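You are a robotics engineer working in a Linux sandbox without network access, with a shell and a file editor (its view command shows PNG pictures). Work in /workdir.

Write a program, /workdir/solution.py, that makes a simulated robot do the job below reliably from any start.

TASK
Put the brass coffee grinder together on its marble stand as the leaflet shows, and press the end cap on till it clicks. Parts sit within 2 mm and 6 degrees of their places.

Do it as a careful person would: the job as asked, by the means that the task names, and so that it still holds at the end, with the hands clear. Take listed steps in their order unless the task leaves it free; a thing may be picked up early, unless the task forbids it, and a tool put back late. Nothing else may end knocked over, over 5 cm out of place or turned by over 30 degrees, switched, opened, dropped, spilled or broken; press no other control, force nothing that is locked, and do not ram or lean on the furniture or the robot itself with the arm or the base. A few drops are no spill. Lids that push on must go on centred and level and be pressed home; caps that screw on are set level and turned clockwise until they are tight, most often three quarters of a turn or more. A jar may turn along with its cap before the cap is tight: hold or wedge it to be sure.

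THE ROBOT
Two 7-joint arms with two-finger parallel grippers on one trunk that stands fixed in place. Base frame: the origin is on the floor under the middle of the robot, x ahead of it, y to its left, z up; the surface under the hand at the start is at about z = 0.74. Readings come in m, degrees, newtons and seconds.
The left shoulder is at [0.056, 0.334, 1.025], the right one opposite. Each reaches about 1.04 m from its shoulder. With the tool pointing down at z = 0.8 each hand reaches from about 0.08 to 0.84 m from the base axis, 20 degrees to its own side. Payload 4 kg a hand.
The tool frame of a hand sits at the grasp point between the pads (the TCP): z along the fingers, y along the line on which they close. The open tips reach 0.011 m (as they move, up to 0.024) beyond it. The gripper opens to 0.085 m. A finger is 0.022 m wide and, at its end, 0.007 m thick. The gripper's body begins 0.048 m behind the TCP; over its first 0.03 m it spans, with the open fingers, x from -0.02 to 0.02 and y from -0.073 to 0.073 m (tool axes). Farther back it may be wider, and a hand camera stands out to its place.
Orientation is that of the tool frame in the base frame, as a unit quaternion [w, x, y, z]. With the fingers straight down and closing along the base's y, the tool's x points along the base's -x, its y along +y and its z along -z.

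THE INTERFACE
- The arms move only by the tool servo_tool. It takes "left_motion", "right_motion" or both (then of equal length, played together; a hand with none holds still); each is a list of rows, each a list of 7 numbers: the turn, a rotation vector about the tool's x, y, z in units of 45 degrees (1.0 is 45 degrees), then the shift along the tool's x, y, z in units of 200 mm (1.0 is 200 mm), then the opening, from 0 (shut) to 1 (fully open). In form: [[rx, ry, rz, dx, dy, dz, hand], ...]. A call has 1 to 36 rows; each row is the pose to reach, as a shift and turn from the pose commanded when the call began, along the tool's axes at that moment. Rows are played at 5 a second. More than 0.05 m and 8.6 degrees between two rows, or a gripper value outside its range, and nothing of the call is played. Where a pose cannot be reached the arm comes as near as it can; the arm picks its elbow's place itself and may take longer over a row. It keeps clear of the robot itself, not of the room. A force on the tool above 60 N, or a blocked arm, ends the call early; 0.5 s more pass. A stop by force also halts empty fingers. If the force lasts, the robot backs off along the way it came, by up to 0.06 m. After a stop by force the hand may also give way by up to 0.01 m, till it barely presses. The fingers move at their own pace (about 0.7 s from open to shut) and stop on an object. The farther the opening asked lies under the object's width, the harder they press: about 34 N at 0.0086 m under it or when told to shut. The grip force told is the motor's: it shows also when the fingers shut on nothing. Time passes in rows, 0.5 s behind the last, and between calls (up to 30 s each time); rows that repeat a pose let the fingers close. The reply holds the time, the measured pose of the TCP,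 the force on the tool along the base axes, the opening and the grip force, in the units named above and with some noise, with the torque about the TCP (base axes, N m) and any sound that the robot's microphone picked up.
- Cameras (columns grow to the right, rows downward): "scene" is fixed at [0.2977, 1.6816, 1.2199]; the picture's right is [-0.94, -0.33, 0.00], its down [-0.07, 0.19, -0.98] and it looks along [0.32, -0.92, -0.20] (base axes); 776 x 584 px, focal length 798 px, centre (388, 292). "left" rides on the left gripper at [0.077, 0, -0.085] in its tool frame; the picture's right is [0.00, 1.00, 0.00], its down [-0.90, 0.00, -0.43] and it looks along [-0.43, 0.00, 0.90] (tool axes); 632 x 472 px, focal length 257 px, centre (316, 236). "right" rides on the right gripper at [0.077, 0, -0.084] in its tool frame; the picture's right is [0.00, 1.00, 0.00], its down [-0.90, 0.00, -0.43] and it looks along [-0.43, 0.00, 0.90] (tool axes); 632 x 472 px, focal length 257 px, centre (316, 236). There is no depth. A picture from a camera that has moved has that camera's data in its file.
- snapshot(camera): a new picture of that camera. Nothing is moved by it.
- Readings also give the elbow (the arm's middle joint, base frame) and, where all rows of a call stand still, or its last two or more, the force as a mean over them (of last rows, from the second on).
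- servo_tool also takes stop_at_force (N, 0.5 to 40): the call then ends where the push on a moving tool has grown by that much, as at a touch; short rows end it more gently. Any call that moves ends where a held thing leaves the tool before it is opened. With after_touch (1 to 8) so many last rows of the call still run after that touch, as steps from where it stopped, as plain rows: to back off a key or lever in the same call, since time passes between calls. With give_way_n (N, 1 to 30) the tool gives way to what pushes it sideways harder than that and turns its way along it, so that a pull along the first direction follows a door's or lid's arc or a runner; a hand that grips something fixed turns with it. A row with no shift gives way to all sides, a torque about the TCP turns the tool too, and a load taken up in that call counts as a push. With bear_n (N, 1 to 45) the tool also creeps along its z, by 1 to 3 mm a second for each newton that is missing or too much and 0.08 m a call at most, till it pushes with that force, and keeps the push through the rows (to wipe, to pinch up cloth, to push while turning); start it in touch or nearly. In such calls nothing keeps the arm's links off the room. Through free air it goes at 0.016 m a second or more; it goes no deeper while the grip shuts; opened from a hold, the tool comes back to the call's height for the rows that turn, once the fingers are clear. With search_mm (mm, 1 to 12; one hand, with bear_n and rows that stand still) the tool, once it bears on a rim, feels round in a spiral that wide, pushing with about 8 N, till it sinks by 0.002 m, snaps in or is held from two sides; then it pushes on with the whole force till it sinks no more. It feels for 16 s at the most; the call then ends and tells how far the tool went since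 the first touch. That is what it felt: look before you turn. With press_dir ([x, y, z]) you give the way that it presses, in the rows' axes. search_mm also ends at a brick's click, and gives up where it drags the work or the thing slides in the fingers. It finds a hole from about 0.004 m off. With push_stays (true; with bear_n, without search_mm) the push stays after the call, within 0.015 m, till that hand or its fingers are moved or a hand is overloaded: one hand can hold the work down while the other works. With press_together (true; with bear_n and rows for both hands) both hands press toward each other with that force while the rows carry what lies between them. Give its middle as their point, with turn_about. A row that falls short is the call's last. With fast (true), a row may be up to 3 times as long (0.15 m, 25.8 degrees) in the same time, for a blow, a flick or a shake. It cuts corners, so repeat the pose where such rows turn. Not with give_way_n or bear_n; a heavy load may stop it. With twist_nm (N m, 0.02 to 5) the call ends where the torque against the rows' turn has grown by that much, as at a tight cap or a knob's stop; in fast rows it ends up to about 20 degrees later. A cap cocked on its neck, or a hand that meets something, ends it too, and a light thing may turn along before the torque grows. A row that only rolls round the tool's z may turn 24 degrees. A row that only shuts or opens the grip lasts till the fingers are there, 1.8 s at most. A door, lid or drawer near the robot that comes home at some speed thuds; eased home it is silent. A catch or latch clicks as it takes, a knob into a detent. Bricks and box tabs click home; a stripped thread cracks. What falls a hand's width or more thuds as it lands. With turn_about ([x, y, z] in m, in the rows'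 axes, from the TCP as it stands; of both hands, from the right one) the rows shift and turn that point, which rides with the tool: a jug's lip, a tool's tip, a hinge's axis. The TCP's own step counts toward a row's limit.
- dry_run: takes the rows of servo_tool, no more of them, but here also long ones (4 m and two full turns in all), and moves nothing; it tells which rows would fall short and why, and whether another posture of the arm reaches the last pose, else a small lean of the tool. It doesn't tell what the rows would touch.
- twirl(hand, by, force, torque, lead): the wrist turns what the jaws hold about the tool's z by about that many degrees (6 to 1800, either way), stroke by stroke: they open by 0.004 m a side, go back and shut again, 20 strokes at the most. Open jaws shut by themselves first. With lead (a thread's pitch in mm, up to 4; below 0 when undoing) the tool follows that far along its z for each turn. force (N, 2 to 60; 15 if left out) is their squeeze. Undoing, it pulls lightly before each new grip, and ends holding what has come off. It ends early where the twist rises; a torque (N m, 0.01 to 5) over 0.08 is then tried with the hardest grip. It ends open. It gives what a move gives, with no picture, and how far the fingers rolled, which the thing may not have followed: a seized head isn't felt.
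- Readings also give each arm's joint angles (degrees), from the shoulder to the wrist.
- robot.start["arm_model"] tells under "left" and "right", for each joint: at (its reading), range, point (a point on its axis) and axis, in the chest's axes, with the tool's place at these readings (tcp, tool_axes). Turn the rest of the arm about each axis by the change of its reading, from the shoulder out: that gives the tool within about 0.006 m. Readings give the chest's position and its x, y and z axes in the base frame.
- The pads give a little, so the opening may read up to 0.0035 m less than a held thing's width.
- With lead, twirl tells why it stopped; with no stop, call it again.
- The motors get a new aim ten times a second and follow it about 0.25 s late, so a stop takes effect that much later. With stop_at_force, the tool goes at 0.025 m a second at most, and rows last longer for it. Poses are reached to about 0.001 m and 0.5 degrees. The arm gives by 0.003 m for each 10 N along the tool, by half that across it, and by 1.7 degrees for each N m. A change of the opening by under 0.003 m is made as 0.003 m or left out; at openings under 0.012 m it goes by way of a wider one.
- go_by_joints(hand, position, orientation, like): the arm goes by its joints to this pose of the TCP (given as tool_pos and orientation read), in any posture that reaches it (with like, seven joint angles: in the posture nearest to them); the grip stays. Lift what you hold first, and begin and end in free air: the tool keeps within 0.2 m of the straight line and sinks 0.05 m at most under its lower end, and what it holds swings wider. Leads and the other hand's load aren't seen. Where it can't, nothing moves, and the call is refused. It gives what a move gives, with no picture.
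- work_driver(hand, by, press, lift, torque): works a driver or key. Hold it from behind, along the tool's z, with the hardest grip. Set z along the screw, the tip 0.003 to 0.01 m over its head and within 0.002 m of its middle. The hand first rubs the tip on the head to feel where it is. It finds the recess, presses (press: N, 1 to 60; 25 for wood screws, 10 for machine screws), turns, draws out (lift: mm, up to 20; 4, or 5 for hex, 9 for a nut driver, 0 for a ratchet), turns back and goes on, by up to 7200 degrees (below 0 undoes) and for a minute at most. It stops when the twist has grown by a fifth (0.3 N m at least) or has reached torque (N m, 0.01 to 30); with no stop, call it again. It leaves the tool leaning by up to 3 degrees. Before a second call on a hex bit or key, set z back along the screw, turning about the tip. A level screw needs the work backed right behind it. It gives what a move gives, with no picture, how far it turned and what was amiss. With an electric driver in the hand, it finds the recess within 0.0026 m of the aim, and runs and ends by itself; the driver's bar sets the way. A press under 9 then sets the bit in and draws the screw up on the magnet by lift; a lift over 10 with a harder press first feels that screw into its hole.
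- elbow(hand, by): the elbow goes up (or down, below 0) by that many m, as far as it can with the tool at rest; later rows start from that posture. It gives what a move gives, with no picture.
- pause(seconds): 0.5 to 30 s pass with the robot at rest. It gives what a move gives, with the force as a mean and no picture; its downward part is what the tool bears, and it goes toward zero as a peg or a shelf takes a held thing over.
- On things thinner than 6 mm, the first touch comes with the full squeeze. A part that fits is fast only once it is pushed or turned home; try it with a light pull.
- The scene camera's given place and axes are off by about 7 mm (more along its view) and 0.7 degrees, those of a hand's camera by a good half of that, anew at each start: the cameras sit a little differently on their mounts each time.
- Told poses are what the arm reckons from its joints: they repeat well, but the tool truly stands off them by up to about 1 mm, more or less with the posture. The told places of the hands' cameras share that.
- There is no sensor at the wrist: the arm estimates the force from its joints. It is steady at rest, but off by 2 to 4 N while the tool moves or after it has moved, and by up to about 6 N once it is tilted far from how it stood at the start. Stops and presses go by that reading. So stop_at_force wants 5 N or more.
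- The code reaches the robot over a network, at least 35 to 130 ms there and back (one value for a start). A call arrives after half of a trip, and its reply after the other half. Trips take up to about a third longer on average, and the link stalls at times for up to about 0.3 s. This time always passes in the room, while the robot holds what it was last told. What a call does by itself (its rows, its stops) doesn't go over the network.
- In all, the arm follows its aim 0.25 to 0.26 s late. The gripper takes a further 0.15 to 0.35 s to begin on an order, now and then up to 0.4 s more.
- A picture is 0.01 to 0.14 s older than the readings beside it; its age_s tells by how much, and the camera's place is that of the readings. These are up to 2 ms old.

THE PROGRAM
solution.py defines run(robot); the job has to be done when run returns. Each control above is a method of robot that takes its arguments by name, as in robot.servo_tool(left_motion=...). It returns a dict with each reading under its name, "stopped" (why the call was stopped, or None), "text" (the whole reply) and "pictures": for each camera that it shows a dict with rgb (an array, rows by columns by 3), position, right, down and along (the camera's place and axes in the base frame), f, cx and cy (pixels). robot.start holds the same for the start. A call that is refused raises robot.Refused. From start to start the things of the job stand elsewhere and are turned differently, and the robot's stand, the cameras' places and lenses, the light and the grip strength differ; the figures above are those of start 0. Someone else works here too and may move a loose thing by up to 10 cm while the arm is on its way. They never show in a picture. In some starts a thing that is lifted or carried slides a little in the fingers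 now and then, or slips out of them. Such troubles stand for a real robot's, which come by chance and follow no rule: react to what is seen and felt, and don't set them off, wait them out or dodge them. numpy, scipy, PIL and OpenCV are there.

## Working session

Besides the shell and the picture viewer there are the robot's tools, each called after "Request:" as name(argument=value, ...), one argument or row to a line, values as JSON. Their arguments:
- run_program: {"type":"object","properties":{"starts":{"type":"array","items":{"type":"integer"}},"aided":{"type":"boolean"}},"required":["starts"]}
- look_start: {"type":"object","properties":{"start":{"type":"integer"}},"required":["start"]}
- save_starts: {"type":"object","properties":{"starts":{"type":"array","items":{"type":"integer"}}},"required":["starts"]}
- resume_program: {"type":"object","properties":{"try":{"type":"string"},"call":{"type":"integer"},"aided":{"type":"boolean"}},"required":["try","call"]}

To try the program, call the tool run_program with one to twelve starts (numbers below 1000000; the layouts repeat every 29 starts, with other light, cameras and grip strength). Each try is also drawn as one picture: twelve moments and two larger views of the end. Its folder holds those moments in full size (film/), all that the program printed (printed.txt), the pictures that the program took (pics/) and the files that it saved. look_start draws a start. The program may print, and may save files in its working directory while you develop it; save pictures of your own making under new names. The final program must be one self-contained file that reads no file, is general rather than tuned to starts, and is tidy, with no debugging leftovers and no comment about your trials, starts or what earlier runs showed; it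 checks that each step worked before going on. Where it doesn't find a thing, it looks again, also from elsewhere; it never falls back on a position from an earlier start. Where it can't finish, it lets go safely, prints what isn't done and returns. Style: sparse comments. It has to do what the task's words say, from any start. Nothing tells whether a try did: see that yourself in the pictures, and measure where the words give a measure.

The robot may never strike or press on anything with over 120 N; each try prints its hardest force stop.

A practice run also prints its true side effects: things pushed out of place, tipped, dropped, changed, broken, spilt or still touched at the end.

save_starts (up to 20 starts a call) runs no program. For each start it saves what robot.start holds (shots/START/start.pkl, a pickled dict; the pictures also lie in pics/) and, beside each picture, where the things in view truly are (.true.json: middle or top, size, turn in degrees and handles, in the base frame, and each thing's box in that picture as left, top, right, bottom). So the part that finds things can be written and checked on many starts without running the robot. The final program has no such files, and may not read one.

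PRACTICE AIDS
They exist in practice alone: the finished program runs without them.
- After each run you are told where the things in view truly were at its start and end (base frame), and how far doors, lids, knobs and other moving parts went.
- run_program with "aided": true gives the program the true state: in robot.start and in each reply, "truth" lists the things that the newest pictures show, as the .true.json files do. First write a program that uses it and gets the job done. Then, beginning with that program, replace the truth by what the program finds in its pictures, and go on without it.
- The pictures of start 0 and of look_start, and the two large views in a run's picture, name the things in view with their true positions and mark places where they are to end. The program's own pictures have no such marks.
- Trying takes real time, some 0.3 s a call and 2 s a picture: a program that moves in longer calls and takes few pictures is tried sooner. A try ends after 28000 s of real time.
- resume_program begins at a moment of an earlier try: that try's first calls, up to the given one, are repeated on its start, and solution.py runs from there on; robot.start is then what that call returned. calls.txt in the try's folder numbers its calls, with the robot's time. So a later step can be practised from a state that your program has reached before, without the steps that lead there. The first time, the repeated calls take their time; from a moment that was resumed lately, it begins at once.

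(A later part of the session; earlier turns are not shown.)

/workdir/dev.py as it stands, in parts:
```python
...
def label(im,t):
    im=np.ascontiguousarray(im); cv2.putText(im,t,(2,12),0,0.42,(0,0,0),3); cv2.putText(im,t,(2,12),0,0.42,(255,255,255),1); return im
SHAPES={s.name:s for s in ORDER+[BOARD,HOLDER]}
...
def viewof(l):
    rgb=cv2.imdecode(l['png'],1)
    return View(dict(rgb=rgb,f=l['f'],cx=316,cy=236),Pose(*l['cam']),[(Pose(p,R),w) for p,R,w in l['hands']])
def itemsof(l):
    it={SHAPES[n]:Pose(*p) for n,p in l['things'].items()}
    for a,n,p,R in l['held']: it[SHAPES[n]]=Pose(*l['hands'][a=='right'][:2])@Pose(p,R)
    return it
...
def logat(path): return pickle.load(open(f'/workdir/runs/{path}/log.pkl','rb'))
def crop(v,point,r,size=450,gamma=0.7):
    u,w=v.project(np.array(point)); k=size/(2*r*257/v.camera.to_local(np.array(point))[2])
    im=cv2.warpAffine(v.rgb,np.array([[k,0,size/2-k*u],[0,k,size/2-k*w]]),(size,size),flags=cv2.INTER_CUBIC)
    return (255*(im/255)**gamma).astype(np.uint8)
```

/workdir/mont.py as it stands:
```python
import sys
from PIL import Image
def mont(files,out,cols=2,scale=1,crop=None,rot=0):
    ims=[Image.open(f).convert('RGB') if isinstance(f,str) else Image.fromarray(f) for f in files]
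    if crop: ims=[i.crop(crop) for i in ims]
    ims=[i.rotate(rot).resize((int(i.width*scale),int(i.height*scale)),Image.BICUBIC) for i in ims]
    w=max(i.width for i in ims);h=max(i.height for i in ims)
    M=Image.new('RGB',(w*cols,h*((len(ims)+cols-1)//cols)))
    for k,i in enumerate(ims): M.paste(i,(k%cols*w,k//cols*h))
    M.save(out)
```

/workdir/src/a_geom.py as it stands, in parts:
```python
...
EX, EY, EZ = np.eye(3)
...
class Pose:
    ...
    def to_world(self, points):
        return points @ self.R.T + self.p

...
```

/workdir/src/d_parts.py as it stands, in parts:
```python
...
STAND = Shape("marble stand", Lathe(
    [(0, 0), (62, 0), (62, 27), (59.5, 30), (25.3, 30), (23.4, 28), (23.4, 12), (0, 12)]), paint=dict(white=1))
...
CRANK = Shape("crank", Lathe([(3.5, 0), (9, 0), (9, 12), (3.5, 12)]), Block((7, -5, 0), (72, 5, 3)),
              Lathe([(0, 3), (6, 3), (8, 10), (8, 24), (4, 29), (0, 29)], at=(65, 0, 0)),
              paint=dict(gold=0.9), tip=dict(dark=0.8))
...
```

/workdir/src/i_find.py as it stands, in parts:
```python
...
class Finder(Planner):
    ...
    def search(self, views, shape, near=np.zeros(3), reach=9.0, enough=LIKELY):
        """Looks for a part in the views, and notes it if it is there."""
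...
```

Request:
run_program(
  starts=[1,2,3,5,18,0],
  aided=true,
)

```text
start 1: the program ran to its end; ended at 481 s after 468 calls; force stops 0; side effects: none; picture: runs/016_start1/film.png
truly, at the start (base frame, m): marble stand middle [0.539, -0.189, 0.767], turned 13.0 degrees; grinder cup middle [0.563, 0.083, 0.777], turned -125.0 degrees; black bearing middle [0.738, -0.378, 0.76], turned 66.0 degrees; burr spindle middle [0.67, -0.185, 0.827], turned -90.0 degrees; burr ring middle [0.743, 0.198, 0.764], turned 55.0 degrees; grinder barrel middle [0.487, -0.062, 0.771], turned -167.0 degrees; copper bearing middle [0.75, 0.064, 0.76], turned -154.0 degrees; domed lid middle [0.523, -0.313, 0.762], turned -47.0 degrees; red collar middle [0.453, 0.225, 0.744], turned -108.0 degrees; grinder crank middle [0.601, 0.359, 0.766], turned -160.0 degrees; end cap middle [0.727, -0.218, 0.761], turned 36.0 degrees; grinder board middle [0.685, -0.025, 0.753], turned -90.0 degrees
truly, at the end (base frame, m): marble stand middle [0.539, -0.189, 0.767], turned 13.0 degrees; grinder cup middle [0.54, -0.189, 0.789], turned -139.0 degrees; black bearing middle [0.539, -0.189, 0.816], turned 109.0 degrees; burr ring middle [0.539, -0.189, 0.832], turned 40.0 degrees; grinder barrel middle [0.54, -0.19, 0.869], turned -167.0 degrees; copper bearing middle [0.539, -0.19, 0.902], turned -166.0 degrees; domed lid middle [0.539, -0.19, 0.916], turned -46.0 degrees; red collar middle [0.539, -0.19, 0.931], turned -63.0 degrees; grinder crank middle [0.54, -0.223, 0.947], turned -90.0 degrees; end cap middle [0.54, -0.19, 0.958], turned 66.0 degrees
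truly, parts that move: brown mailer left inner wall turns from 90 (shut) to 0 (open) degrees: 0 at the start, 0 to 0 on the way, 0 at the end; brown mailer left lid wing turns from 90 (shut) to 0 (open) degrees: 0 at the start, 0 to 0 on the way, 0 at the end
placed 10 clicked True cpu 43

start 2: the program ran to its end; ended at 572 s after 537 calls; force stops 0; side effects: none; picture: runs/016_start2/film.png
truly, at the start (base frame, m): marble stand middle [0.623, 0.133, 0.767], turned -8.0 degrees; grinder cup middle [0.599, 0.453, 0.777], turned 78.0 degrees; black bearing middle [0.736, -0.259, 0.76], turned -34.0 degrees; burr spindle middle [0.67, -0.085, 0.827], turned -90.0 degrees; burr ring middle [0.767, 0.222, 0.764], turned 16.0 degrees; grinder barrel middle [0.468, -0.02, 0.763], turned 81.0 degrees; copper bearing middle [0.717, 0.301, 0.76], turned -46.0 degrees; domed lid middle [0.591, -0.067, 0.762], turned 66.0 degrees; red collar middle [0.623, 0.363, 0.756], turned 51.0 degrees; grinder crank middle [0.567, 0.301, 0.766], turned 46.0 degrees; end cap middle [0.643, -0.143, 0.761], turned -73.0 degrees; grinder board middle [0.685, 0.075, 0.753], turned -90.0 degrees
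truly, at the end (base frame, m): marble stand middle [0.623, 0.133, 0.767], turned -8.0 degrees; grinder cup middle [0.623, 0.132, 0.789], turned 62.0 degrees; black bearing middle [0.623, 0.132, 0.816], turned 116.0 degrees; burr ring middle [0.623, 0.132, 0.832], turned -15.0 degrees; grinder barrel middle [0.623, 0.133, 0.869], turned -45.0 degrees; copper bearing middle [0.623, 0.132, 0.902], turned -62.0 degrees; domed lid middle [0.623, 0.132, 0.916], turned 36.0 degrees; red collar middle [0.624, 0.132, 0.931], turned 36.0 degrees; grinder crank middle [0.623, 0.099, 0.947], turned -91.0 degrees; end cap middle [0.624, 0.132, 0.958], turned -76.0 degrees
truly, parts that move: brown mailer left inner wall turns from 90 (shut) to 0 (open) degrees: 0 at the start, 0 to 0 on the way, 0 at the end; brown mailer left wall top turns from 90 (shut) to 0 (open) degrees: 0 at the start, 0 to 0 on the way, 0 at the end; brown mailer left lid wing turns from 90 (shut) to 0 (open) degrees: 0 at the start, 0 to 0 on the way, 0 at the end
Trying again: the crank does not go down on its seat
placed 10 clicked True cpu 53

start 3: the program ran to its end; ended at 553 s after 534 calls; force stops 0; side effects: none; picture: runs/016_start3/film.png
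truly, at the start (base frame, m): marble stand middle [0.499, 0.038, 0.764], turned 79.0 degrees; grinder cup middle [0.502, 0.205, 0.771], turned 80.0 degrees; black bearing middle [0.731, -0.225, 0.76], turned -123.0 degrees; burr spindle middle [0.67, -0.135, 0.827], turned -90.0 degrees; burr ring middle [0.649, 0.212, 0.764], turned -116.0 degrees; grinder barrel middle [0.529, -0.148, 0.783], turned 153.0 degrees; copper bearing middle [0.753, 0.236, 0.76], turned -1.0 degrees; domed lid middle [0.537, -0.336, 0.762], turned -99.0 degrees; red collar middle [0.583, 0.43, 0.756], turned 96.0 degrees; grinder crank middle [0.497, 0.341, 0.762], turned 13.0 degrees; end cap middle [0.665, -0.265, 0.761], turned -131.0 degrees; grinder board middle [0.685, 0.025, 0.753], turned -90.0 degrees; turkish delight box middle [0.764, -0.46, 0.751], turned 6.0 degrees
truly, at the end (base frame, m): marble stand middle [0.531, 0.039, 0.767], turned 75.0 degrees; grinder cup middle [0.531, 0.04, 0.789], turned 93.0 degrees; black bearing middle [0.532, 0.04, 0.816], turned -94.0 degrees; burr ring middle [0.532, 0.04, 0.832], turned -132.0 degrees; grinder barrel middle [0.532, 0.04, 0.869], turned 154.0 degrees; copper bearing middle [0.532, 0.04, 0.902], turned -61.0 degrees; domed lid middle [0.532, 0.04, 0.916], turned -131.0 degrees; red collar middle [0.532, 0.04, 0.931], turned 96.0 degrees; grinder crank middle [0.532, 0.007, 0.947], turned -90.0 degrees; end cap middle [0.532, 0.04, 0.958], turned -131.0 degrees
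truly, parts that move: brown mailer left inner wall turns from 90 (shut) to 0 (open) degrees: 0 at the start, 0 to 0 on the way, 0 at the end; brown mailer left wall top turns from 90 (shut) to 0 (open) degrees: 0 at the start, 0 to 0 on the way, 0 at the end; brown mailer left lid wing turns from 90 (shut) to 0 (open) degrees: 0 at the start, 0 to 0 on the way, 0 at the end
Trying again: the fingers did not close on the copper bearing
Trying again: the seat of the end cap is not to be seen
Trying again: the seat of the end cap is not to be seen
placed 10 clicked True cpu 50

start 5: the program ran to its end; ended at 670 s after 658 calls; force stops 0; side effects: none; picture: runs/016_start5/film.png
truly, at the start (base frame, m): marble stand middle [0.607, 0.047, 0.767], turned -102.0 degrees; grinder cup middle [0.531, 0.165, 0.765], turned -24.0 degrees; black bearing middle [0.727, -0.348, 0.76], turned 54.0 degrees; burr spindle middle [0.72, -0.135, 0.827], turned -90.0 degrees; burr ring middle [0.72, 0.195, 0.764], turned -38.0 degrees; grinder barrel middle [0.653, -0.079, 0.783], turned -6.0 degrees; copper bearing middle [0.796, 0.246, 0.76], turned -164.0 degrees; domed lid middle [0.632, -0.215, 0.762], turned 180.0 degrees; red collar middle [0.743, 0.431, 0.756], turned 32.0 degrees; grinder crank middle [0.779, 0.349, 0.766], turned 27.0 degrees; end cap middle [0.775, -0.251, 0.761], turned 156.0 degrees; grinder board middle [0.735, 0.025, 0.753], turned -90.0 degrees
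truly, at the end (base frame, m): marble stand middle [0.607, 0.047, 0.767], turned -102.0 degrees; grinder cup middle [0.608, 0.047, 0.789], turned -26.0 degrees; black bearing middle [0.608, 0.046, 0.816], turned 94.0 degrees; burr ring middle [0.609, 0.047, 0.832], turned -53.0 degrees; grinder barrel middle [0.609, 0.047, 0.869], turned -7.0 degrees; copper bearing middle [0.609, 0.046, 0.902], turned 165.0 degrees; domed lid middle [0.609, 0.047, 0.916], turned 163.0 degrees; red collar middle [0.609, 0.046, 0.931], turned 153.0 degrees; grinder crank middle [0.608, 0.014, 0.948], turned -91.0 degrees; end cap middle [0.609, 0.047, 0.958], turned -173.0 degrees
truly, parts that move: brown mailer left lid wing turns from 90 (shut) to 0 (open) degrees: 0 at the start, 0 to 0 on the way, 0 at the end; brown mailer left inner wall turns from 90 (shut) to 0 (open) degrees: 0 at the start, 0 to 0 on the way, 0 at the end; brown mailer left back ear turns from 90 (shut) to 0 (open) degrees: 0 at the start, 0 to 0 on the way, 0 at the end
Trying again: the fingers did not close on the black bearing
Trying again: the red collar slipped out of the fingers
Trying again: the crank slipped out of the fingers
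placed 10 clicked True cpu 58

start 18: the program ran to its end; ended at 591 s after 586 calls; force stops 0; side effects: none; picture: runs/016_start18/film.png
truly, at the start (base frame, m): marble stand middle [0.572, -0.106, 0.767], turned 34.0 degrees; grinder cup middle [0.665, 0.26, 0.777], turned -17.0 degrees; black bearing middle [0.647, -0.435, 0.76], turned 69.0 degrees; burr spindle middle [0.67, -0.235, 0.827], turned -90.0 degrees; burr ring middle [0.741, 0.122, 0.764], turned 39.0 degrees; grinder barrel middle [0.495, -0.234, 0.771], turned -9.0 degrees; copper bearing middle [0.65, 0.034, 0.76], turned 26.0 degrees; domed lid middle [0.484, -0.391, 0.75], turned 179.0 degrees; red collar middle [0.567, 0.139, 0.756], turned 73.0 degrees; grinder crank middle [0.531, 0.271, 0.766], turned 151.0 degrees; end cap middle [0.741, -0.456, 0.761], turned 78.0 degrees
truly, at the end (base frame, m): marble stand middle [0.572, -0.106, 0.767], turned 34.0 degrees; grinder cup middle [0.573, -0.107, 0.789], turned -33.0 degrees; black bearing middle [0.573, -0.106, 0.816], turned 76.0 degrees; burr ring middle [0.573, -0.106, 0.832], turned 8.0 degrees; grinder barrel middle [0.574, -0.106, 0.869], turned 74.0 degrees; copper bearing middle [0.574, -0.106, 0.902], turned 34.0 degrees; domed lid middle [0.574, -0.106, 0.916], turned 167.0 degrees; red collar middle [0.574, -0.107, 0.931], turned 99.0 degrees; grinder crank middle [0.579, -0.139, 0.948], turned -82.0 degrees; end cap middle [0.575, -0.107, 0.958], turned 106.0 degrees
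truly, parts that move: brown mailer left inner wall turns from 90 (shut) to 0 (open) degrees: 0 at the start, 0 to 0 on the way, 0 at the end; brown mailer left lid wing turns from 90 (shut) to 0 (open) degrees: 0 at the start, 0 to 0 on the way, 0 at the end
Trying again: the black bearing slipped out of the fingers
Trying again: the barrel slipped out of the fingers
Trying again: the lid slipped out of the fingers
placed 10 clicked True cpu 53

start 0: the program ran to its end; ended at 122 s after 61 calls; force stops 0; side effects: none; picture: runs/016_start0/film.png
truly, at the start (base frame, m): marble stand middle [0.488, -0.061, 0.763], turned -44.0 degrees; grinder cup middle [0.729, 0.416, 0.777], turned 59.0 degrees; black bearing middle [0.659, -0.347, 0.757], turned -109.0 degrees; burr spindle middle [0.67, -0.085, 0.827], turned -90.0 degrees; burr ring middle [0.77, 0.336, 0.764], turned 131.0 degrees; grinder barrel middle [0.523, -0.198, 0.783], turned -37.0 degrees; copper bearing middle [0.694, 0.214, 0.76], turned 0.0 degrees; domed lid middle [0.486, 0.077, 0.75], turned 107.0 degrees; red collar middle [0.552, 0.301, 0.756], turned 14.0 degrees; grinder crank middle [0.642, 0.476, 0.766], turned -157.0 degrees; end cap middle [0.671, -0.127, 0.761], turned -160.0 degrees
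truly, at the end (base frame, m): marble stand middle [0.462, -0.058, 0.761], turned -44.0 degrees; grinder cup middle [0.729, 0.416, 0.777], turned 58.0 degrees; black bearing middle [0.659, -0.347, 0.757], turned -109.0 degrees; burr spindle middle [0.67, -0.085, 0.827], turned -90.0 degrees; burr ring middle [0.77, 0.336, 0.764], turned 131.0 degrees; grinder barrel middle [0.523, -0.198, 0.783], turned -37.0 degrees; copper bearing middle [0.694, 0.214, 0.76], turned 0.0 degrees; domed lid middle [0.486, 0.077, 0.75], turned 107.0 degrees; red collar middle [0.552, 0.301, 0.756], turned 14.0 degrees; grinder crank middle [0.642, 0.476, 0.766], turned -157.0 degrees; end cap middle [0.671, -0.127, 0.761], turned -161.0 degrees; grinder board middle [0.685, 0.075, 0.753], turned -90.0 degrees; green enamel tin middle [0.495, 0.15, 0.559], turned -90.0 degrees; enamel lid middle [0.645, 0.155, 0.554], turned 180.0 degrees
truly, parts that move: brown mailer left inner wall turns from 90 (shut) to 0 (open) degrees: 0 at the start, 0 to 0 on the way, 0 at the end; brown mailer left wall top turns from 90 (shut) to 0 (open) degrees: 0 at the start, 0 to 0 on the way, 0 at the end
<run_path>.Trouble: the stand does not stand level
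placed 0 clicked False cpu 21
```

```bash
cd /workdir && grep -v search runs/016_start0/notes.txt | cut -c1-200 | head -40; sed -n '/===== crank/,$p' runs/016_start18/notes.txt | cut -c1-190
```

```text
[6 7s] park left
[15 28s] park right
[16 31s] drag [491.1 -59.9 748.3] 7.6966238040018276 -0.028921729098078802 [np.float64(0.04692172909807877), np.float64(0.03707827090192122)]
[18 50s] confirm marble stand 0.9 [-0.7 -0.3  0. ] 8
[21 59s] dragged 0.009466418424815373 [9.6 3.  7.9]
[25 64s] confirm marble stand 0.34 [ 8.9  6.5 -0. ] 0
[25 64s] drag [472.  -59.1 747. ] 6.4620134511528855 -0.0480113487248974 [np.float64(0.06601134872489738), np.float64(0.017988651275102616)]
[27 65s] confirm marble stand 0.89 [-0.1  0.2 -0.2] 6
[30 74s] dragged 0.005936879683229606 [7.  0.5 4.8]
[34 79s] confirm marble stand 0.51 [ 8.5  3.8 -0. ] 0
[34 79s] drag [466.7 -57.7 746.6] 6.134609110800006 -0.05337179127110661 [np.float64(0.07137179127110665), np.float64(0.012628208728893392)]
[36 80s] confirm marble stand 0.89 [-0.2 -0.2 -0. ] 6
[39 88s] dragged 0.004266323306649926 [6.6 1.2 2. ]
[43 93s] confirm marble stand 0.58 [7.4 1.8 0. ] 0
[43 93s] drag [464.5 -57.2 746.4] 5.951655757556415 -0.05551871762883265 [np.float64(0.07351871762883264), np.float64(0.010481282371167367)]
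[45 95s] confirm marble stand 0.88 [-0.2 -0.  -0. ] 6
[48 103s] dragged 0.00431003357872488 [3.8 1.2 1.4]
[52 107s] confirm marble stand 0.59 [7.  1.2 0. ] 0
[52 107s] drag [464.1 -57.3 746.5] 6.021270690642093 -0.05593284809467022 [np.float64(0.07393284809467025), np.float64(0.010067151905329792)]
[54 109s] confirm marble stand 0.88 [-0.1  0.4  0.1] 6
[57 117s] dragged 0.004113413580763116 [4.6 0.8 3.4]
[61 122s] confirm marble stand 0.57 [6.9 1.3 0. ] 0
[61 122s] TROUBLE the stand does not stand level
[61 122s] Traceback (most recent call last):
  File "solution.py", line 1748, in run
    try: job.work()
         ~~~~~~~~^^
  File "solution.py", line 1673, in work
    self.level_stand()
    ~~~~~~~~~~~~~~~~^^
  File "solution.py", line 1640, in level_stand
    raise Trouble("the stand does not stand level")
<run_path>.Trouble: the stand does not stand level

[413 443s] ===== crank
[413 443s] plan crank left True 30 [ 10.  65. -25.  47.  32. 101.  15.]
[416 452s] confirm crank 0.96 [-0.1  0.1 -0. ] 0
[421 459s] hold 0.54 [-1.2  0.1  1.2] [-0.2  0.2  0. ]
[426 469s] hold 0.53 [ 0.8 -0.  -0.2] [0.2 4.5 0.5]
[431 471s]   cmp guide [ 572.4 -105.1  958. ] held-guide [-0.6 -0.7  5.8] axis [ 0.1 -0. ] scores 0.44 0.40
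[432 471s]   cmp guide [ 574.1 -106.7  958. ] held-guide [0.4 3.  8.2] axis [-0.9 -3.2] scores 0.33 0.29
[432 471s] align spindle [0.3 3.2 1. ] 2.5
[435 473s]   cmp guide [ 572.2 -105.   958.1] held-guide [ 0.2 -1.8  6. ] axis [0.1 1.1] scores 0.43 0.42
[436 473s]   cmp guide [ 574.1 -106.8  957.9] held-guide [0.8 2.1 7.5] axis [0.8 3. ] scores 0.29 0.43
[436 473s] align spindle [1.  1.6 0.7] 2.6
[439 474s]   cmp guide [ 572.1 -104.9  958. ] held-guide [-0.8 -2.5  5.9] axis [-0.  -0.3] scores 0.42 0.61
[440 474s]   cmp guide [ 574.1 -106.8  958. ] held-guide [-0.1  0.5  7.1] axis [0.4 0.5] scores 0.30 0.45
[440 474s] align spindle [0.  0.2 0.3] 0.5
[442 477s]   reply servo_tool stopped in row 7 (left hand): the force on the tool changed by as much as was asked; the commanded pose now lies on the row's line, as far along as the tool got
[443 478s] lowered 25.6 [ 2.7  1.5 -0.7]
[446 479s] hold 0.61 [-1.2  0.   2.3] [ 0.   1.7 -0. ]
[449 480s]   cmp guide [ 572.1 -106.8  957.2] held-guide [-1.1 -1.7  6.7] axis [-0.  -1.1] scores 0.41 0.65
[450 480s]   cmp guide [ 574.1 -106.8  957.9] held-guide [-0.7  0.4  7.8] axis [0.5 0.2] scores 0.32 0.46
[450 480s] align spindle [-0.6  0.2  0.8] 0.5
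[453 482s]   cmp guide [ 572.2 -106.   958. ] held-guide [-0.2 -2.7  6.1] axis [-0.3 -0.9] scores 0.44 0.64
[454 482s]   cmp guide [ 574.1 -106.7  958. ] held-guide [ 0.2 -0.5  7.4] axis [0.3 0.5] scores 0.31 0.47
[454 482s] align spindle [ 0.4 -0.5  0.3] 0.3
[457 484s]   cmp guide [ 573.  -104.1  958.9] held-guide [-1.6 -3.5  4.2] axis [-0.6 -1.6] scores 0.43 0.64
[458 484s]   cmp guide [ 573.3 -105.8  957. ] held-guide [-1.2 -1.2  6.1] axis [0.3 1.4] scores 0.31 0.49
[458 484s] align spindle [-1.1 -1.1 -1.3] 0.6
[461 485s]   cmp guide [ 572.3 -106.   958. ] held-guide [0.1 0.  6.8] axis [-0.5 -2.2] scores 0.42 0.63
[462 485s]   cmp guide [ 573.9 -106.7  958. ] held-guide [0.3 1.5 7.1] axis [0.3 0.2] scores 0.30 0.48
[462 485s] align spindle [0.5 1.1 0.4] 0.6
[466 490s] lowered 1.4 [1.3 2.4 0.9]
[470 494s]   inspect 0.57 0.22 [-0.5 -0.1  1.2] 0.6
[471 494s]   inspect 0.62 0.23 [-0.8 -0.5 -0.7] 1.7
[471 494s] TRUE grinder crank [  5. -33.] z -4 tilt 3 yaw -82.0
[471 494s] ===== end cap
[471 494s] plan end cap right True 0 [ -17.   67.  -25.   33.   23.   83. -102.]
[474 498s] confirm end cap 0.79 [-0.  -0.1 -0. ] 0
[474 498s] search end cap [(0.79, [741, -456, 761]), (0.15, [626, -483, 748]), (0.13, [718, -499, 761]), (0.15, [736, -483, 748]), (0.15, [611, -487, 762]), (0.26, [837, -485, 748]), (0.14, 
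[479 506s] hold 0.52 [-1.1  0.2  1.1] [ 0.1 -0.8 -0. ]
[486 524s] hold 0.51 [-0.4  0.1  0.6] [ 0.1  0.7 -0. ]
[491 526s]   cmp guide [ 573.1 -107.7  958.9] held-guide [-0.1  2.1  5.6] axis [-0.1  1. ] scores 0.33 0.43
[492 526s]   cmp guide [ 573.9 -107.5  957.9] held-guide [-0.1 -0.5  8.4] axis [-0.   1.1] scores 0.38 0.71
[492 526s] align spindle [-0.2 -0.1  1.6] 1.1
[495 528s]   cmp guide [ 567.  -106.3  956.2] held-guide [6.1 0.1 8.5] axis [-0.2 -1.4] scores 0.38 0.44
[496 528s]   cmp guide [ 573.9 -107.5  957.9] held-guide [ 6.  -1.7  5.4] axis [-0.1  0.2] scores 0.39 0.86
[496 528s] align spindle [ 5.5 -0.2 -0.4] 0.4
[499 529s]   cmp guide [ 572.7 -107.7  958.9] held-guide [-4.7  2.   5. ] axis [ 0.1 -0.7] scores 0.33 0.44
[500 529s]   cmp guide [ 573.1 -107.5  959.8] held-guide [-5.2 -0.1  5.7] axis [0.4 0.6] scores 0.26 0.67
[500 529s] align spindle [-5.   0.5 -0.9] 0.3
[503 531s]   cmp guide [ 567.  -105.7  957.1] held-guide [ 5.7 -0.6  8. ] axis [-0.4 -0.2] scores 0.40 0.43
[504 531s]   cmp guide [ 573.9 -107.6  957.9] held-guide [ 5.3 -2.3  6.4] axis [-0.2  0.7] scores 0.40 0.81
[504 531s] align spindle [ 5.2 -1.3  0.1] 0.5
[508 534s]   reply servo_tool stopped in row 7 (right hand): the force on the tool changed by as much as was asked; the commanded pose now lies on the row's line, as far along as the tool go
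[509 535s] lowered 8.1 [-2.  -1.6 -1.1]
[512 536s] hold 0.49 [-0.9 -0.5  0.4] [ 0.3 -0.3  0.1]
[515 538s]   cmp guide [ 572.6 -106.7  957.1] held-guide [-5.3  2.5  7. ] axis [-0.7 -0.3] scores 0.32 0.48
[516 538s]   cmp guide [ 572.8 -107.4  958.6] held-guide [-5.3  0.7  7.7] axis [-0.5  0.2] scores 0.33 0.70
[516 538s] align spindle [-5.5  1.2  1.1] 0.6
[519 539s]   cmp guide [ 567.4 -107.   959. ] held-guide [5.5 0.8 5.1] axis [-0.  -0.5] scores 0.38 0.44
[520 539s]   cmp guide [ 573.9 -107.5  957.9] held-guide [ 5.3 -2.3  5.4] axis [0.2 1. ] scores 0.38 0.75
[520 539s] align spindle [ 5.2 -1.2 -0.8] 0.5
[523 541s]   cmp guide [575.4 -99.4 959.8] held-guide [-8.1 -5.9  5.3] axis [-0.4 -1.2] scores 0.14 0.47
[524 541s]   cmp guide [ 572.7 -107.5  958.6] held-guide [-5.7  0.5  8.1] axis [-0.2 -0.3] scores 0.33 0.73
[524 541s] align spindle [-5.7  0.5  1.1] 0.3
[527 542s]   cmp guide [ 567.7 -107.5  958. ] held-guide [6.2 2.1 6.1] axis [-0.2 -1.2] scores 0.35 0.43
[528 542s]   cmp guide [ 573.9 -107.6  957.9] held-guide [ 5.9 -1.4  5.3] axis [0.  0.9] scores 0.39 0.76
[528 542s] align spindle [ 5.7  0.1 -0.6] 0.1
[532 546s]   reply servo_tool stopped in row 7 (right hand): the force on the tool changed by as much as was asked; the commanded pose now lies on the row's line, as far along as the tool go
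[533 547s] lowered 8.9 [-3.3  0.4  0.3]
[536 548s] hold 0.46 [-1.9 -0.4  0.2] [ 0.2 -1.7  0. ]
[539 549s]   cmp guide [ 575.9 -100.3  958.9] held-guide [-8.4 -5.3  5.3] axis [-0.2 -1.8] scores 0.15 0.46
[540 549s]   cmp guide [ 573.7 -107.4  958.7] held-guide [-6.4 -0.3  7.2] axis [-0.1 -1. ] scores 0.30 0.71
[540 549s] align spindle [-6.4 -0.3  0.2] 1.0
[543 551s]   cmp guide [ 567.6 -105.7  957.1] held-guide [6.2 0.  7.7] axis [-0.1 -1.2] scores 0.45 0.41
[544 551s]   cmp guide [ 574.  -107.4  957.9] held-guide [ 5.9 -1.4  5.3] axis [0.1 0.3] scores 0.37 0.84
[544 551s] align spindle [ 5.7 -0.3 -0.9] 0.3
[547 552s]   cmp guide [ 577.2 -100.4  958. ] held-guide [-9.  -4.6  7. ] axis [-0.2 -0.8] scores 0.14 0.45
[548 552s]   cmp guide [ 573.9 -107.4  957.9] held-guide [-6.   0.5  8.8] axis [0. 0.] scores 0.36 0.70
[548 552s] align spindle [-6.   0.5  1.8] 0.1
[551 554s]   cmp guide [ 573.2 -107.5  958.9] held-guide [0.7 2.  5. ] axis [-0.1 -1.2] scores 0.30 0.43
[552 554s]   cmp guide [ 573.9 -107.4  957.9] held-guide [0.4 0.3 6.5] axis [0.1 0.1] scores 0.35 0.69
[552 554s] align spindle [ 0.6  0.5 -0.4] 0.4
[556 558s] lowered 1.3 [-2.1 -1.4  3.7]
[558 559s]    push [ 0.5  0.2 -0.1] [-3.  -1.   4.9]
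[560 560s]    push [0.8 0.  0. ] [-2.8 -0.6  6.1]
[562 562s]    push [0.5 0.2 0. ] [-2.6 -0.9  8.4]
[564 563s]    push [-0.4  0.1 -0.2] [-2.3 -1.3 11.1]
[566 564s]    push [ 0.2  0.1 -0.3] [-3.2 -1.1 12. ]
[568 565s]    push [-0.1 -0.1 -0.3] [-2.7 -0.3 13.4]
[570 567s]    push [ 0.2  0.5 -0.4] [-3.2 -1.1 16.5]
[572 568s]    push [-0.3 -0.1 -0.5] [-2.1 -0.7 17.7]
[574 569s]    push [-0.2  0.1 -0.5] [-2.6 -0.7 19.3]
[576 570s]   reply servo_tool None [("right joints allow a turn about the tool's z of", [80.0, -330.0]), ('heard', 'snap')]
[576 570s]    push [ 0.7  0.5 -1.5] [-3.1 -3.  19.7]
[578 572s]    eased [ 1.5  0.7 -1.2] [-2.5 -1.2  1.4]
[578 572s] pushed 0.1 [-2.5 -1.2  1.4]
[582 576s]   inspect 0.38 0.57 [ 0.3 -1.  -4.3] 0.6
[583 576s]   inspect 0.7 0.59 [ 0.7 -0.7 -1.2] 0.1
[583 576s] TRUE end cap [ 3. -1.] z -0 tilt 0 yaw 106.0
[583 576s] park left
[585 588s] park right
```

View /workdir/runs/016_start18/film.png

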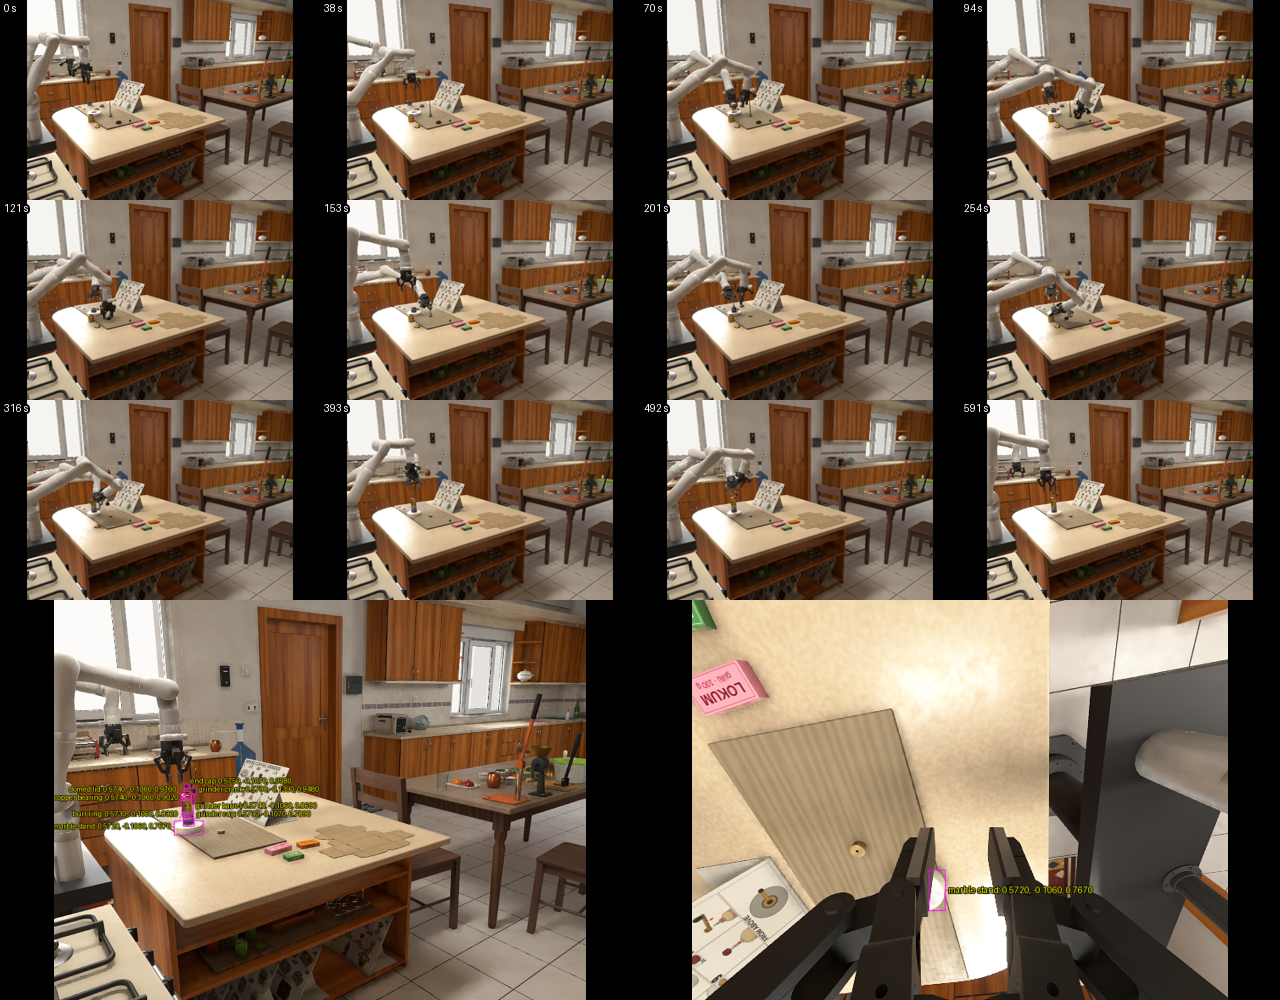

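```bash
cd /workdir && export OMP_NUM_THREADS=1 && cat > summ.py <<'E'
import re,sys,glob
for p in sorted(glob.glob(f'runs/{sys.argv[1]}/notes.txt')):
    out=[]; al=0; push=None
    for l in open(p):
        l=re.sub(r'^\[\d+ \d+s\] ','',l.rstrip()); w=l.split()
        if not w: continue
        if w[0]=='align': al+=1; continue
        if w[0]=='push': push=(push or 0)+1; last=l; continue
        if w[0]=='eased': out.append(f"P{push}/{last.split()[-1].strip(']') if push else 0}N"); push=None; continue
        if w[0]=='=====': out.append('|'+w[1][:4]); al=0
        elif w[0]=='plan': out.append(('' if 'True' in w else '*')+('L' if 'left' in w else 'R')+w[w.index('True' if 'True' in w else 'False')+1])
        elif w[0]=='lowered': out.append(f'a{al}>{float(w[1]):.0f}'); al=0
        elif w[0]=='pushed': out.append(f'>{float(w[1]):.0f}')
        elif w[0]=='TROUBLE': out.append('!'+('slip' if 'slipped' in l else 'grasp' if 'close on' in l else 'unseen' if 'to be seen' in l else l[8:]))
        elif w[0]=='TRUE':
            m=re.search(r'\[(.*)\] z (\S+) tilt (\S+) yaw (\S+)',l); x,y=map(float,m[1].split()); z,t,yaw=float(m[2]),float(m[3]),float(m[4])
            if 'crank' in l: out.append(f'yaw{yaw:.0f}')
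            elif 'spindle' in l and abs((yaw+45)%90-45)>3: out.append(f'yaw{yaw:.0f}')
            if 'crank' not in l and (max(abs(x),abs(y))>2.1 or abs(z)>1.1 or t>2): out.append(f'TRUE({x:.0f},{y:.0f},{z:.0f},t{t:.0f})')
        elif w[0]=='drag': out.append('drag')
        elif w[0]=='refused': out.append('REFUSED')
    print(p.split('/')[1][4:],' '.join(out))
E
python summ.py '016_*'; grep -h "push \|eased" runs/016_start1/notes.txt | cut -c1-100 | head -30;  sed -n '/===== crank/,/===== end/p' runs/016_start2/notes.txt | cut -c1-150 | grep -v "cmp\|reply" | head -50
```

```text
start0 drag drag drag drag drag !the stand does not stand level
start1 |cup L30 a4>0 |blac R30 a2>2 |spin R60 a2>9 P19/N >-1 |burr L45 a2>0 |barr L60 a2>-0 |copp L30 a7>2 |lid R0 a8>0 |red L30 a4>1 |cran L15 a4>2 yaw-90 |end R0 a3>2 P10/22.5N >-1
start18 |cup L30 a2>0 |blac R30 !slip R0 a2>1 |spin L60 a4>10 P24/33.3N >1 yaw-82 |burr L45 a2>-0 |barr R60 !slip R60 a2>1 |copp L30 a8>1 |lid R0 !slip R0 a4>1 |red L30 a3>1 |cran L30 a3>26 a4>1 yaw-82 |end R0 a4>8 a4>9 a4>1 P10/19.7N >0 TRUE(3,-1,-0,t0)
start2 |cup L30 a2>-0 |blac R45 a2>2 |spin R60 a2>1 |burr L45 L45 a4>1 |barr R60 a3>1 |copp L30 a6>1 |lid R30 a7>1 |red L30 a3>-0 |cran L30 REFUSED !go_by_joints was refused: it found no way there; nothing moved a4>26 a4>26 a2>26 a4>25 a1>25 !the crank does not go down on its seat a4>2 yaw-90 |end R30 a3>0 P15/18.1N >-2
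start3 drag |cup L30 a2>0 |blac R30 a2>2 |spin R60 a4>10 P22/31.9N >-0 |burr L45 a4>0 |barr R60 a2>1 |copp L30 !grasp L30 L30 a6>1 |lid R0 a8>1 |red L30 a2>1 |cran L0 a2>0 yaw-90 |end R0 !unseen !unseen L0 a4>1 P11/21.9N >-1
start5 |cup L30 a2>0 |blac R0 !grasp R0 R30 a2>2 |spin R60 a4>10 P23/30.5N >-0 |burr L45 a2>1 |barr R60 a2>1 |copp L30 a6>2 |lid R15 a7>1 |red L30 !slip L30 a3>0 TRUE(1,1,0,t180) |cran L45 REFUSED !go_by_joints was refused: it found no way there; nothing moved !slip L0 a4>2 P24/40.1N >1 yaw-91 |end R15 a3>9 a4>9 a4>9 a4>9 a4>1 P12/15.7N >-2
[117 135s]    push [ 0.2 -0.2  0. ] [-2.4 -2.   3.7]
[119 136s]    push [ 0.  -0.2 -0.5] [-2.5 -2.4  6.4]
[121 138s]    push [ 0.1 -0.2 -1. ] [-2.7 -2.5  6.7]
[123 139s]    push [ 0.2 -0.2 -1. ] [-3.  -2.9  9.5]
[125 140s]    push [ 0.3  0.3 -1.4] [-2.9 -3.6 12.4]
[127 142s]    push [ 0.1  0.2 -1.9] [-2.1 -2.4 11.9]
[129 143s]    push [ 0.1  0.1 -3.1] [-2.6 -2.  13.8]
[131 144s]    push [-0.1  0.2 -3.2] [-2.4 -2.7 16.6]
[133 146s]    push [ 0.2  0.1 -3.3] [-2.7 -2.4 18.1]
[135 147s]    push [ 0.2  0.2 -4.5] [-2.7 -2.9 17.9]
[137 148s]    push [ 0.  -0.2 -5.4] [-2.  -1.3 19.2]
[139 149s]    push [ 0.2  0.1 -5.4] [-2.4 -3.  21.8]
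[141 151s]    push [ 0.   0.  -5.5] [-2.1 -2.6 23.3]
[143 152s]    push [ 0.1  0.2 -7.5] [-2.6 -3.2 24.2]
[145 154s]    push [-0.1 -0.1 -8.1] [-2.3 -2.9 24.2]
[147 155s]    push [ 0.1  0.2 -8.9] [-2.1 -2.7 26.6]
[149 156s]    push [ 0.2  0.3 -8.9] [-2.2 -3.  29.5]
[151 157s]    push [ 0.3  0.4 -9.1] [-2.5 -3.1 31.2]
[153 159s]    push [  0.    0.3 -10.3] [-2.6 -1.6 32. ]
[155 161s]    eased [  0.2   0.2 -10. ] [-1.3 -1.5  1.3]
[440 449s]    push [0.3 0.2 0. ] [ 0.6 -0.5  6.9]
[442 450s]    push [ 0.1 -0.1 -0.1] [ 0.4 -0.4  8.8]
[444 451s]    push [ 0.   0.4 -0.2] [ 0.3 -1.1 11.8]
[446 452s]    push [ 0.4  0.4 -0.3] [-0.4 -0.7 13.6]
[448 454s]    push [ 0.6 -0.1 -0.9] [-0.2 -0.2 15.2]
[450 455s]    push [ 0.3  0.  -0.9] [ 0.  -0.6 16.5]
[452 456s]    push [ 0.4  0.3 -1. ] [-0.3 -1.  19.4]
[454 458s]    push [ 0.1  0.1 -1.1] [ 0.  -0.2 20.4]
[456 459s]    push [ 0.1 -0.1 -1. ] [-0.3 -0.3 22. ]
[458 460s]    push [ 0.1  0.3 -1.9] [-0.7 -0.4 22.5]
[329 393s] ===== crank
[329 393s] plan crank left True 30 [ 13.  41. -25. 104.  59.  58.  45.]
[329 393s] park right
[333 408s] confirm crank 1.03 [ 0.5  1.5 -0. ] 0
[338 417s] hold 0.58 [-1.   0.   1.6] [0.4 0.9 0.7]
[338 417s] park left
[338 417s]   refused go_by_joints it found no way there; nothing moved
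[338 417s] TROUBLE go_by_joints was refused: it found no way there; nothing moved
[342 432s] hold 0.58 [-0.6 -0.   1. ] [-0.1 -0.1 -0.3]
[348 435s] align spindle [-1.   4.2  2.1] 0.8
[352 437s] align spindle [-0.2  0.8  0.5] 0.0
[356 438s] align spindle [-0.6  1.5  0.9] 1.0
[360 440s] align spindle [-0.6  0.5  0.1] 0.7
[365 445s] lowered 25.6 [-0.2 -0.2 -1.7]
[368 446s] hold 0.32 [-1.5  0.3  0.5] [0.3 0.3 0.7]
[372 448s] align spindle [-0.   0.3  0.7] 4.7
[376 450s] align spindle [ 1.1 -0.6 -1.9] 0.3
[380 451s] align spindle [-1.   0.3  0.9] 0.7
[384 453s] align spindle [-0.5  1.8  0.3] 0.9
[389 458s] lowered 25.5 [-1.5 -0.4 -1.1]
[392 459s] hold 0.56 [0.3 0.3 0.7] [0.6 4.4 1.1]
[396 461s] align spindle [-0.4  0.6  1.6] 4.4
[400 463s] align spindle [ 0.3 -0.3 -0.5] 0.8
[403 466s] lowered 25.8 [-1.5 -1.1 -0.5]
[406 467s] hold 0.39 [-0.6  0.1  1.1] [0.2 0.1 0.3]
[410 469s] align spindle [ 0.2 -1.  -0.5] 1.1
[414 471s] align spindle [ 0.7 -1.8 -0.1] 0.9
[418 472s] align spindle [-0.2  1.7  1.1] 0.7
[422 474s] align spindle [-0.3 -0.3 -0.6] 0.3
[425 478s] lowered 25.1 [ 0.6 -1.5  1. ]
[428 479s] hold 0.41 [-0.8  0.3  0.6] [0.7 0.6 0.9]
[432 480s] align spindle [-0.  -0.5  0.2] 0.2
[435 484s] lowered 25.4 [ 1.3 -2.3 -0.6]
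[438 485s] hold 0.41 [-0.5  0.2  0.8] [0.4 0.9 0.5]
[438 485s] TROUBLE the crank does not go down on its seat
[442 488s] hold 0.39 [-0.4  0.1  0.7] [0.4 0.1 0.4]
[448 492s] align spindle [ 0.  -0.8  0.3] 2.6
[452 493s] align spindle [-1.5  2.6  0.7] 1.0
[456 495s] align spindle [ 0.7 -1.1 -0.7] 0.4
[460 497s] align spindle [ 0.2 -0.2 -0.1] 0.5
[462 502s] lowered 1.8 [-0.7  0.   2.9]
[466 505s]   inspect 0.75 0.36 [ 1.  -0.6  0.2] 0.3
[467 505s]   inspect 0.66 0.28 [ 0.4 -0.5 -0.6] 2.5
[467 505s] TRUE grinder crank [  0. -34.] z -7 tilt 6 yaw -90.0
[467 505s] ===== end cap
```

```bash
cd /workdir && export OMP_NUM_THREADS=1 && cat > t18.py <<'E'
from dev import *
def pair(path,ns,r=0.022,size=330,over=True):
    log=logat(path); ims=[]
    for l in log:
        if l['n'] in ns:
            v=viewof(l); it=itemsof(l); c=it[SHAPES[l['held'][0][1]]].p if l['held'] else it[STAND].p+0.19*EZ
            ims.append(label(crop(v,c,r,size),f"{path[4:]} {l['n']} {l['arm']}"))
    return ims
if __name__=='__main__':
    ims=pair('016_start2',(359,360,421,422),0.035,400)+pair('016_start18',(439,440),0.035,400)
    cv2.imwrite('pics/a.png',np.vstack([np.hstack(ims[0::2]),np.hstack(ims[1::2])])[...,::-1])
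E
python t18.py; grep -h -B4 "\] grasp" runs/016_start[35]/notes.txt | cut -c1-140; grep -A3 "did not close" runs/016_start[35]/notes.txt -h | cut -c1-170
```

```text
[249 278s] TRUE grinder barrel [1. 1.] z -0 tilt 0 yaw 154.0
[249 278s] ===== copper bearing
[249 278s] plan copper bearing left True 30 [-14.  71. -25.  34.  -6.  80. -84.]
[252 283s] confirm copper bearing 1.0 [ 0.7  0.1 -0. ] 0
[254 286s] grasp 0.004194630967394077 0.0727
--
[46 89s] TRUE grinder cup [0. 0.] z 0 tilt 0 yaw -25.0
[46 89s] ===== black bearing
[46 89s] plan black bearing right True 0 [-10.  62. -25.  45.  23.  76.  52.]
[50 98s] confirm black bearing 0.81 [ 0.4 -0.2 -0. ] 0
[53 103s] grasp 0.00011147299781645352 0.0
[256 289s] TROUBLE the fingers did not close on the copper bearing
[256 289s] plan copper bearing left True 30 [-14.  71. -25.  33.  -6.  80. -84.]
[258 290s] confirm copper bearing 0.01 [-1.1  5.8  0. ] 0
[258 290s] search copper bearing [(0.98, [810, 238, 760])]
--
[55 107s] TROUBLE the fingers did not close on the black bearing
[55 107s] plan black bearing right True 0 [-10.  62. -25.  45.  23.  77.  52.]
[57 108s] confirm black bearing 0.1 [ 4.9  0.3 -0. ] 0
[57 108s] search black bearing [(0.84, [817, -332, 760]), (0.16, [746, -359, 760]), (0.13, [833, -426, 763])]
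```

View /workdir/pics/a.png

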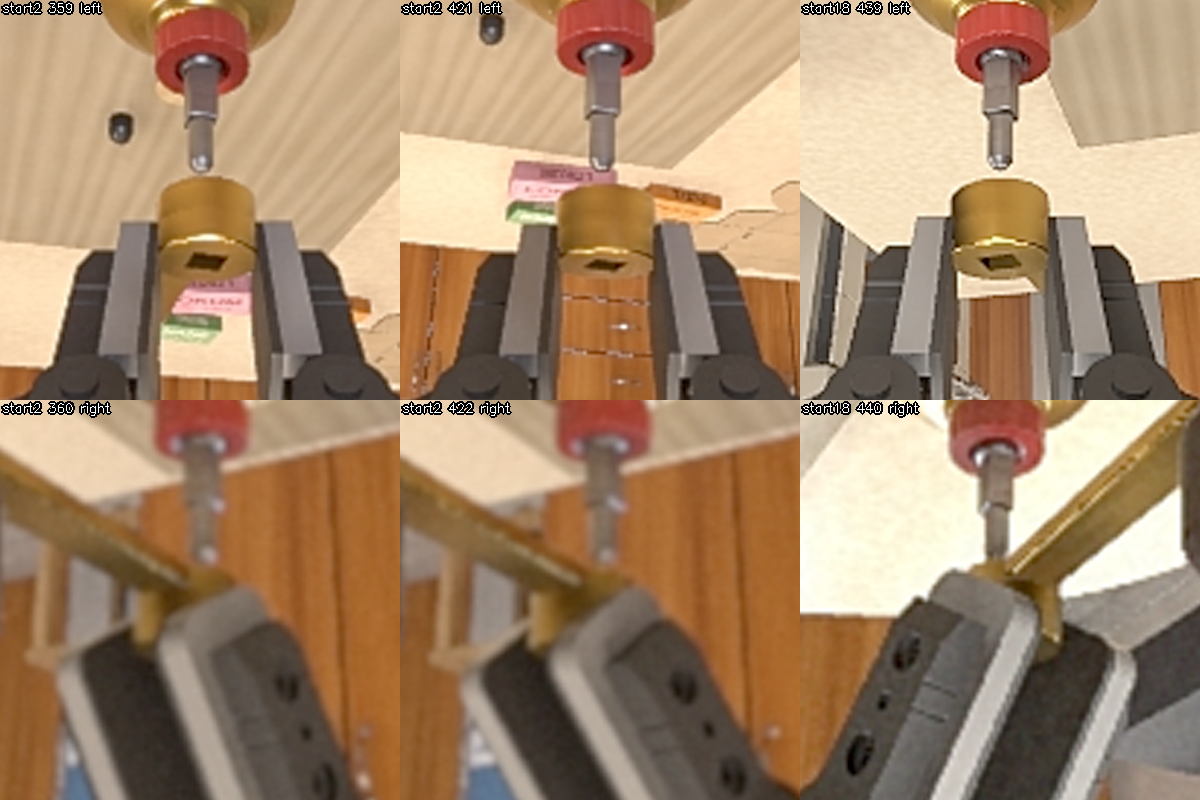

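```bash
cd /workdir && export OMP_NUM_THREADS=1 && cat > t19.py <<'E'
from dev import *
ims=[]
for path,ns in (('016_start1',None),('016_start18',None),('016_start3',None)):
    log=logat(path)
    L=[l for l in log if 'inspect' in l['tag'] and len(l['placed'])==8]
    for l in L:
        v=viewof(l); it=itemsof(l); c=it[CRANK].to_world(np.array([0.03,0,0.008]))
        ims.append(label(crop(v,c,0.055,400)[::-1,::-1],f"{path[4:]} {l['n']} {l['arm']}"))
cv2.imwrite('pics/a.png',np.vstack([np.hstack(ims[0::2]),np.hstack(ims[1::2])])[...,::-1])
E
python t19.py
```

```text
(no output)
```

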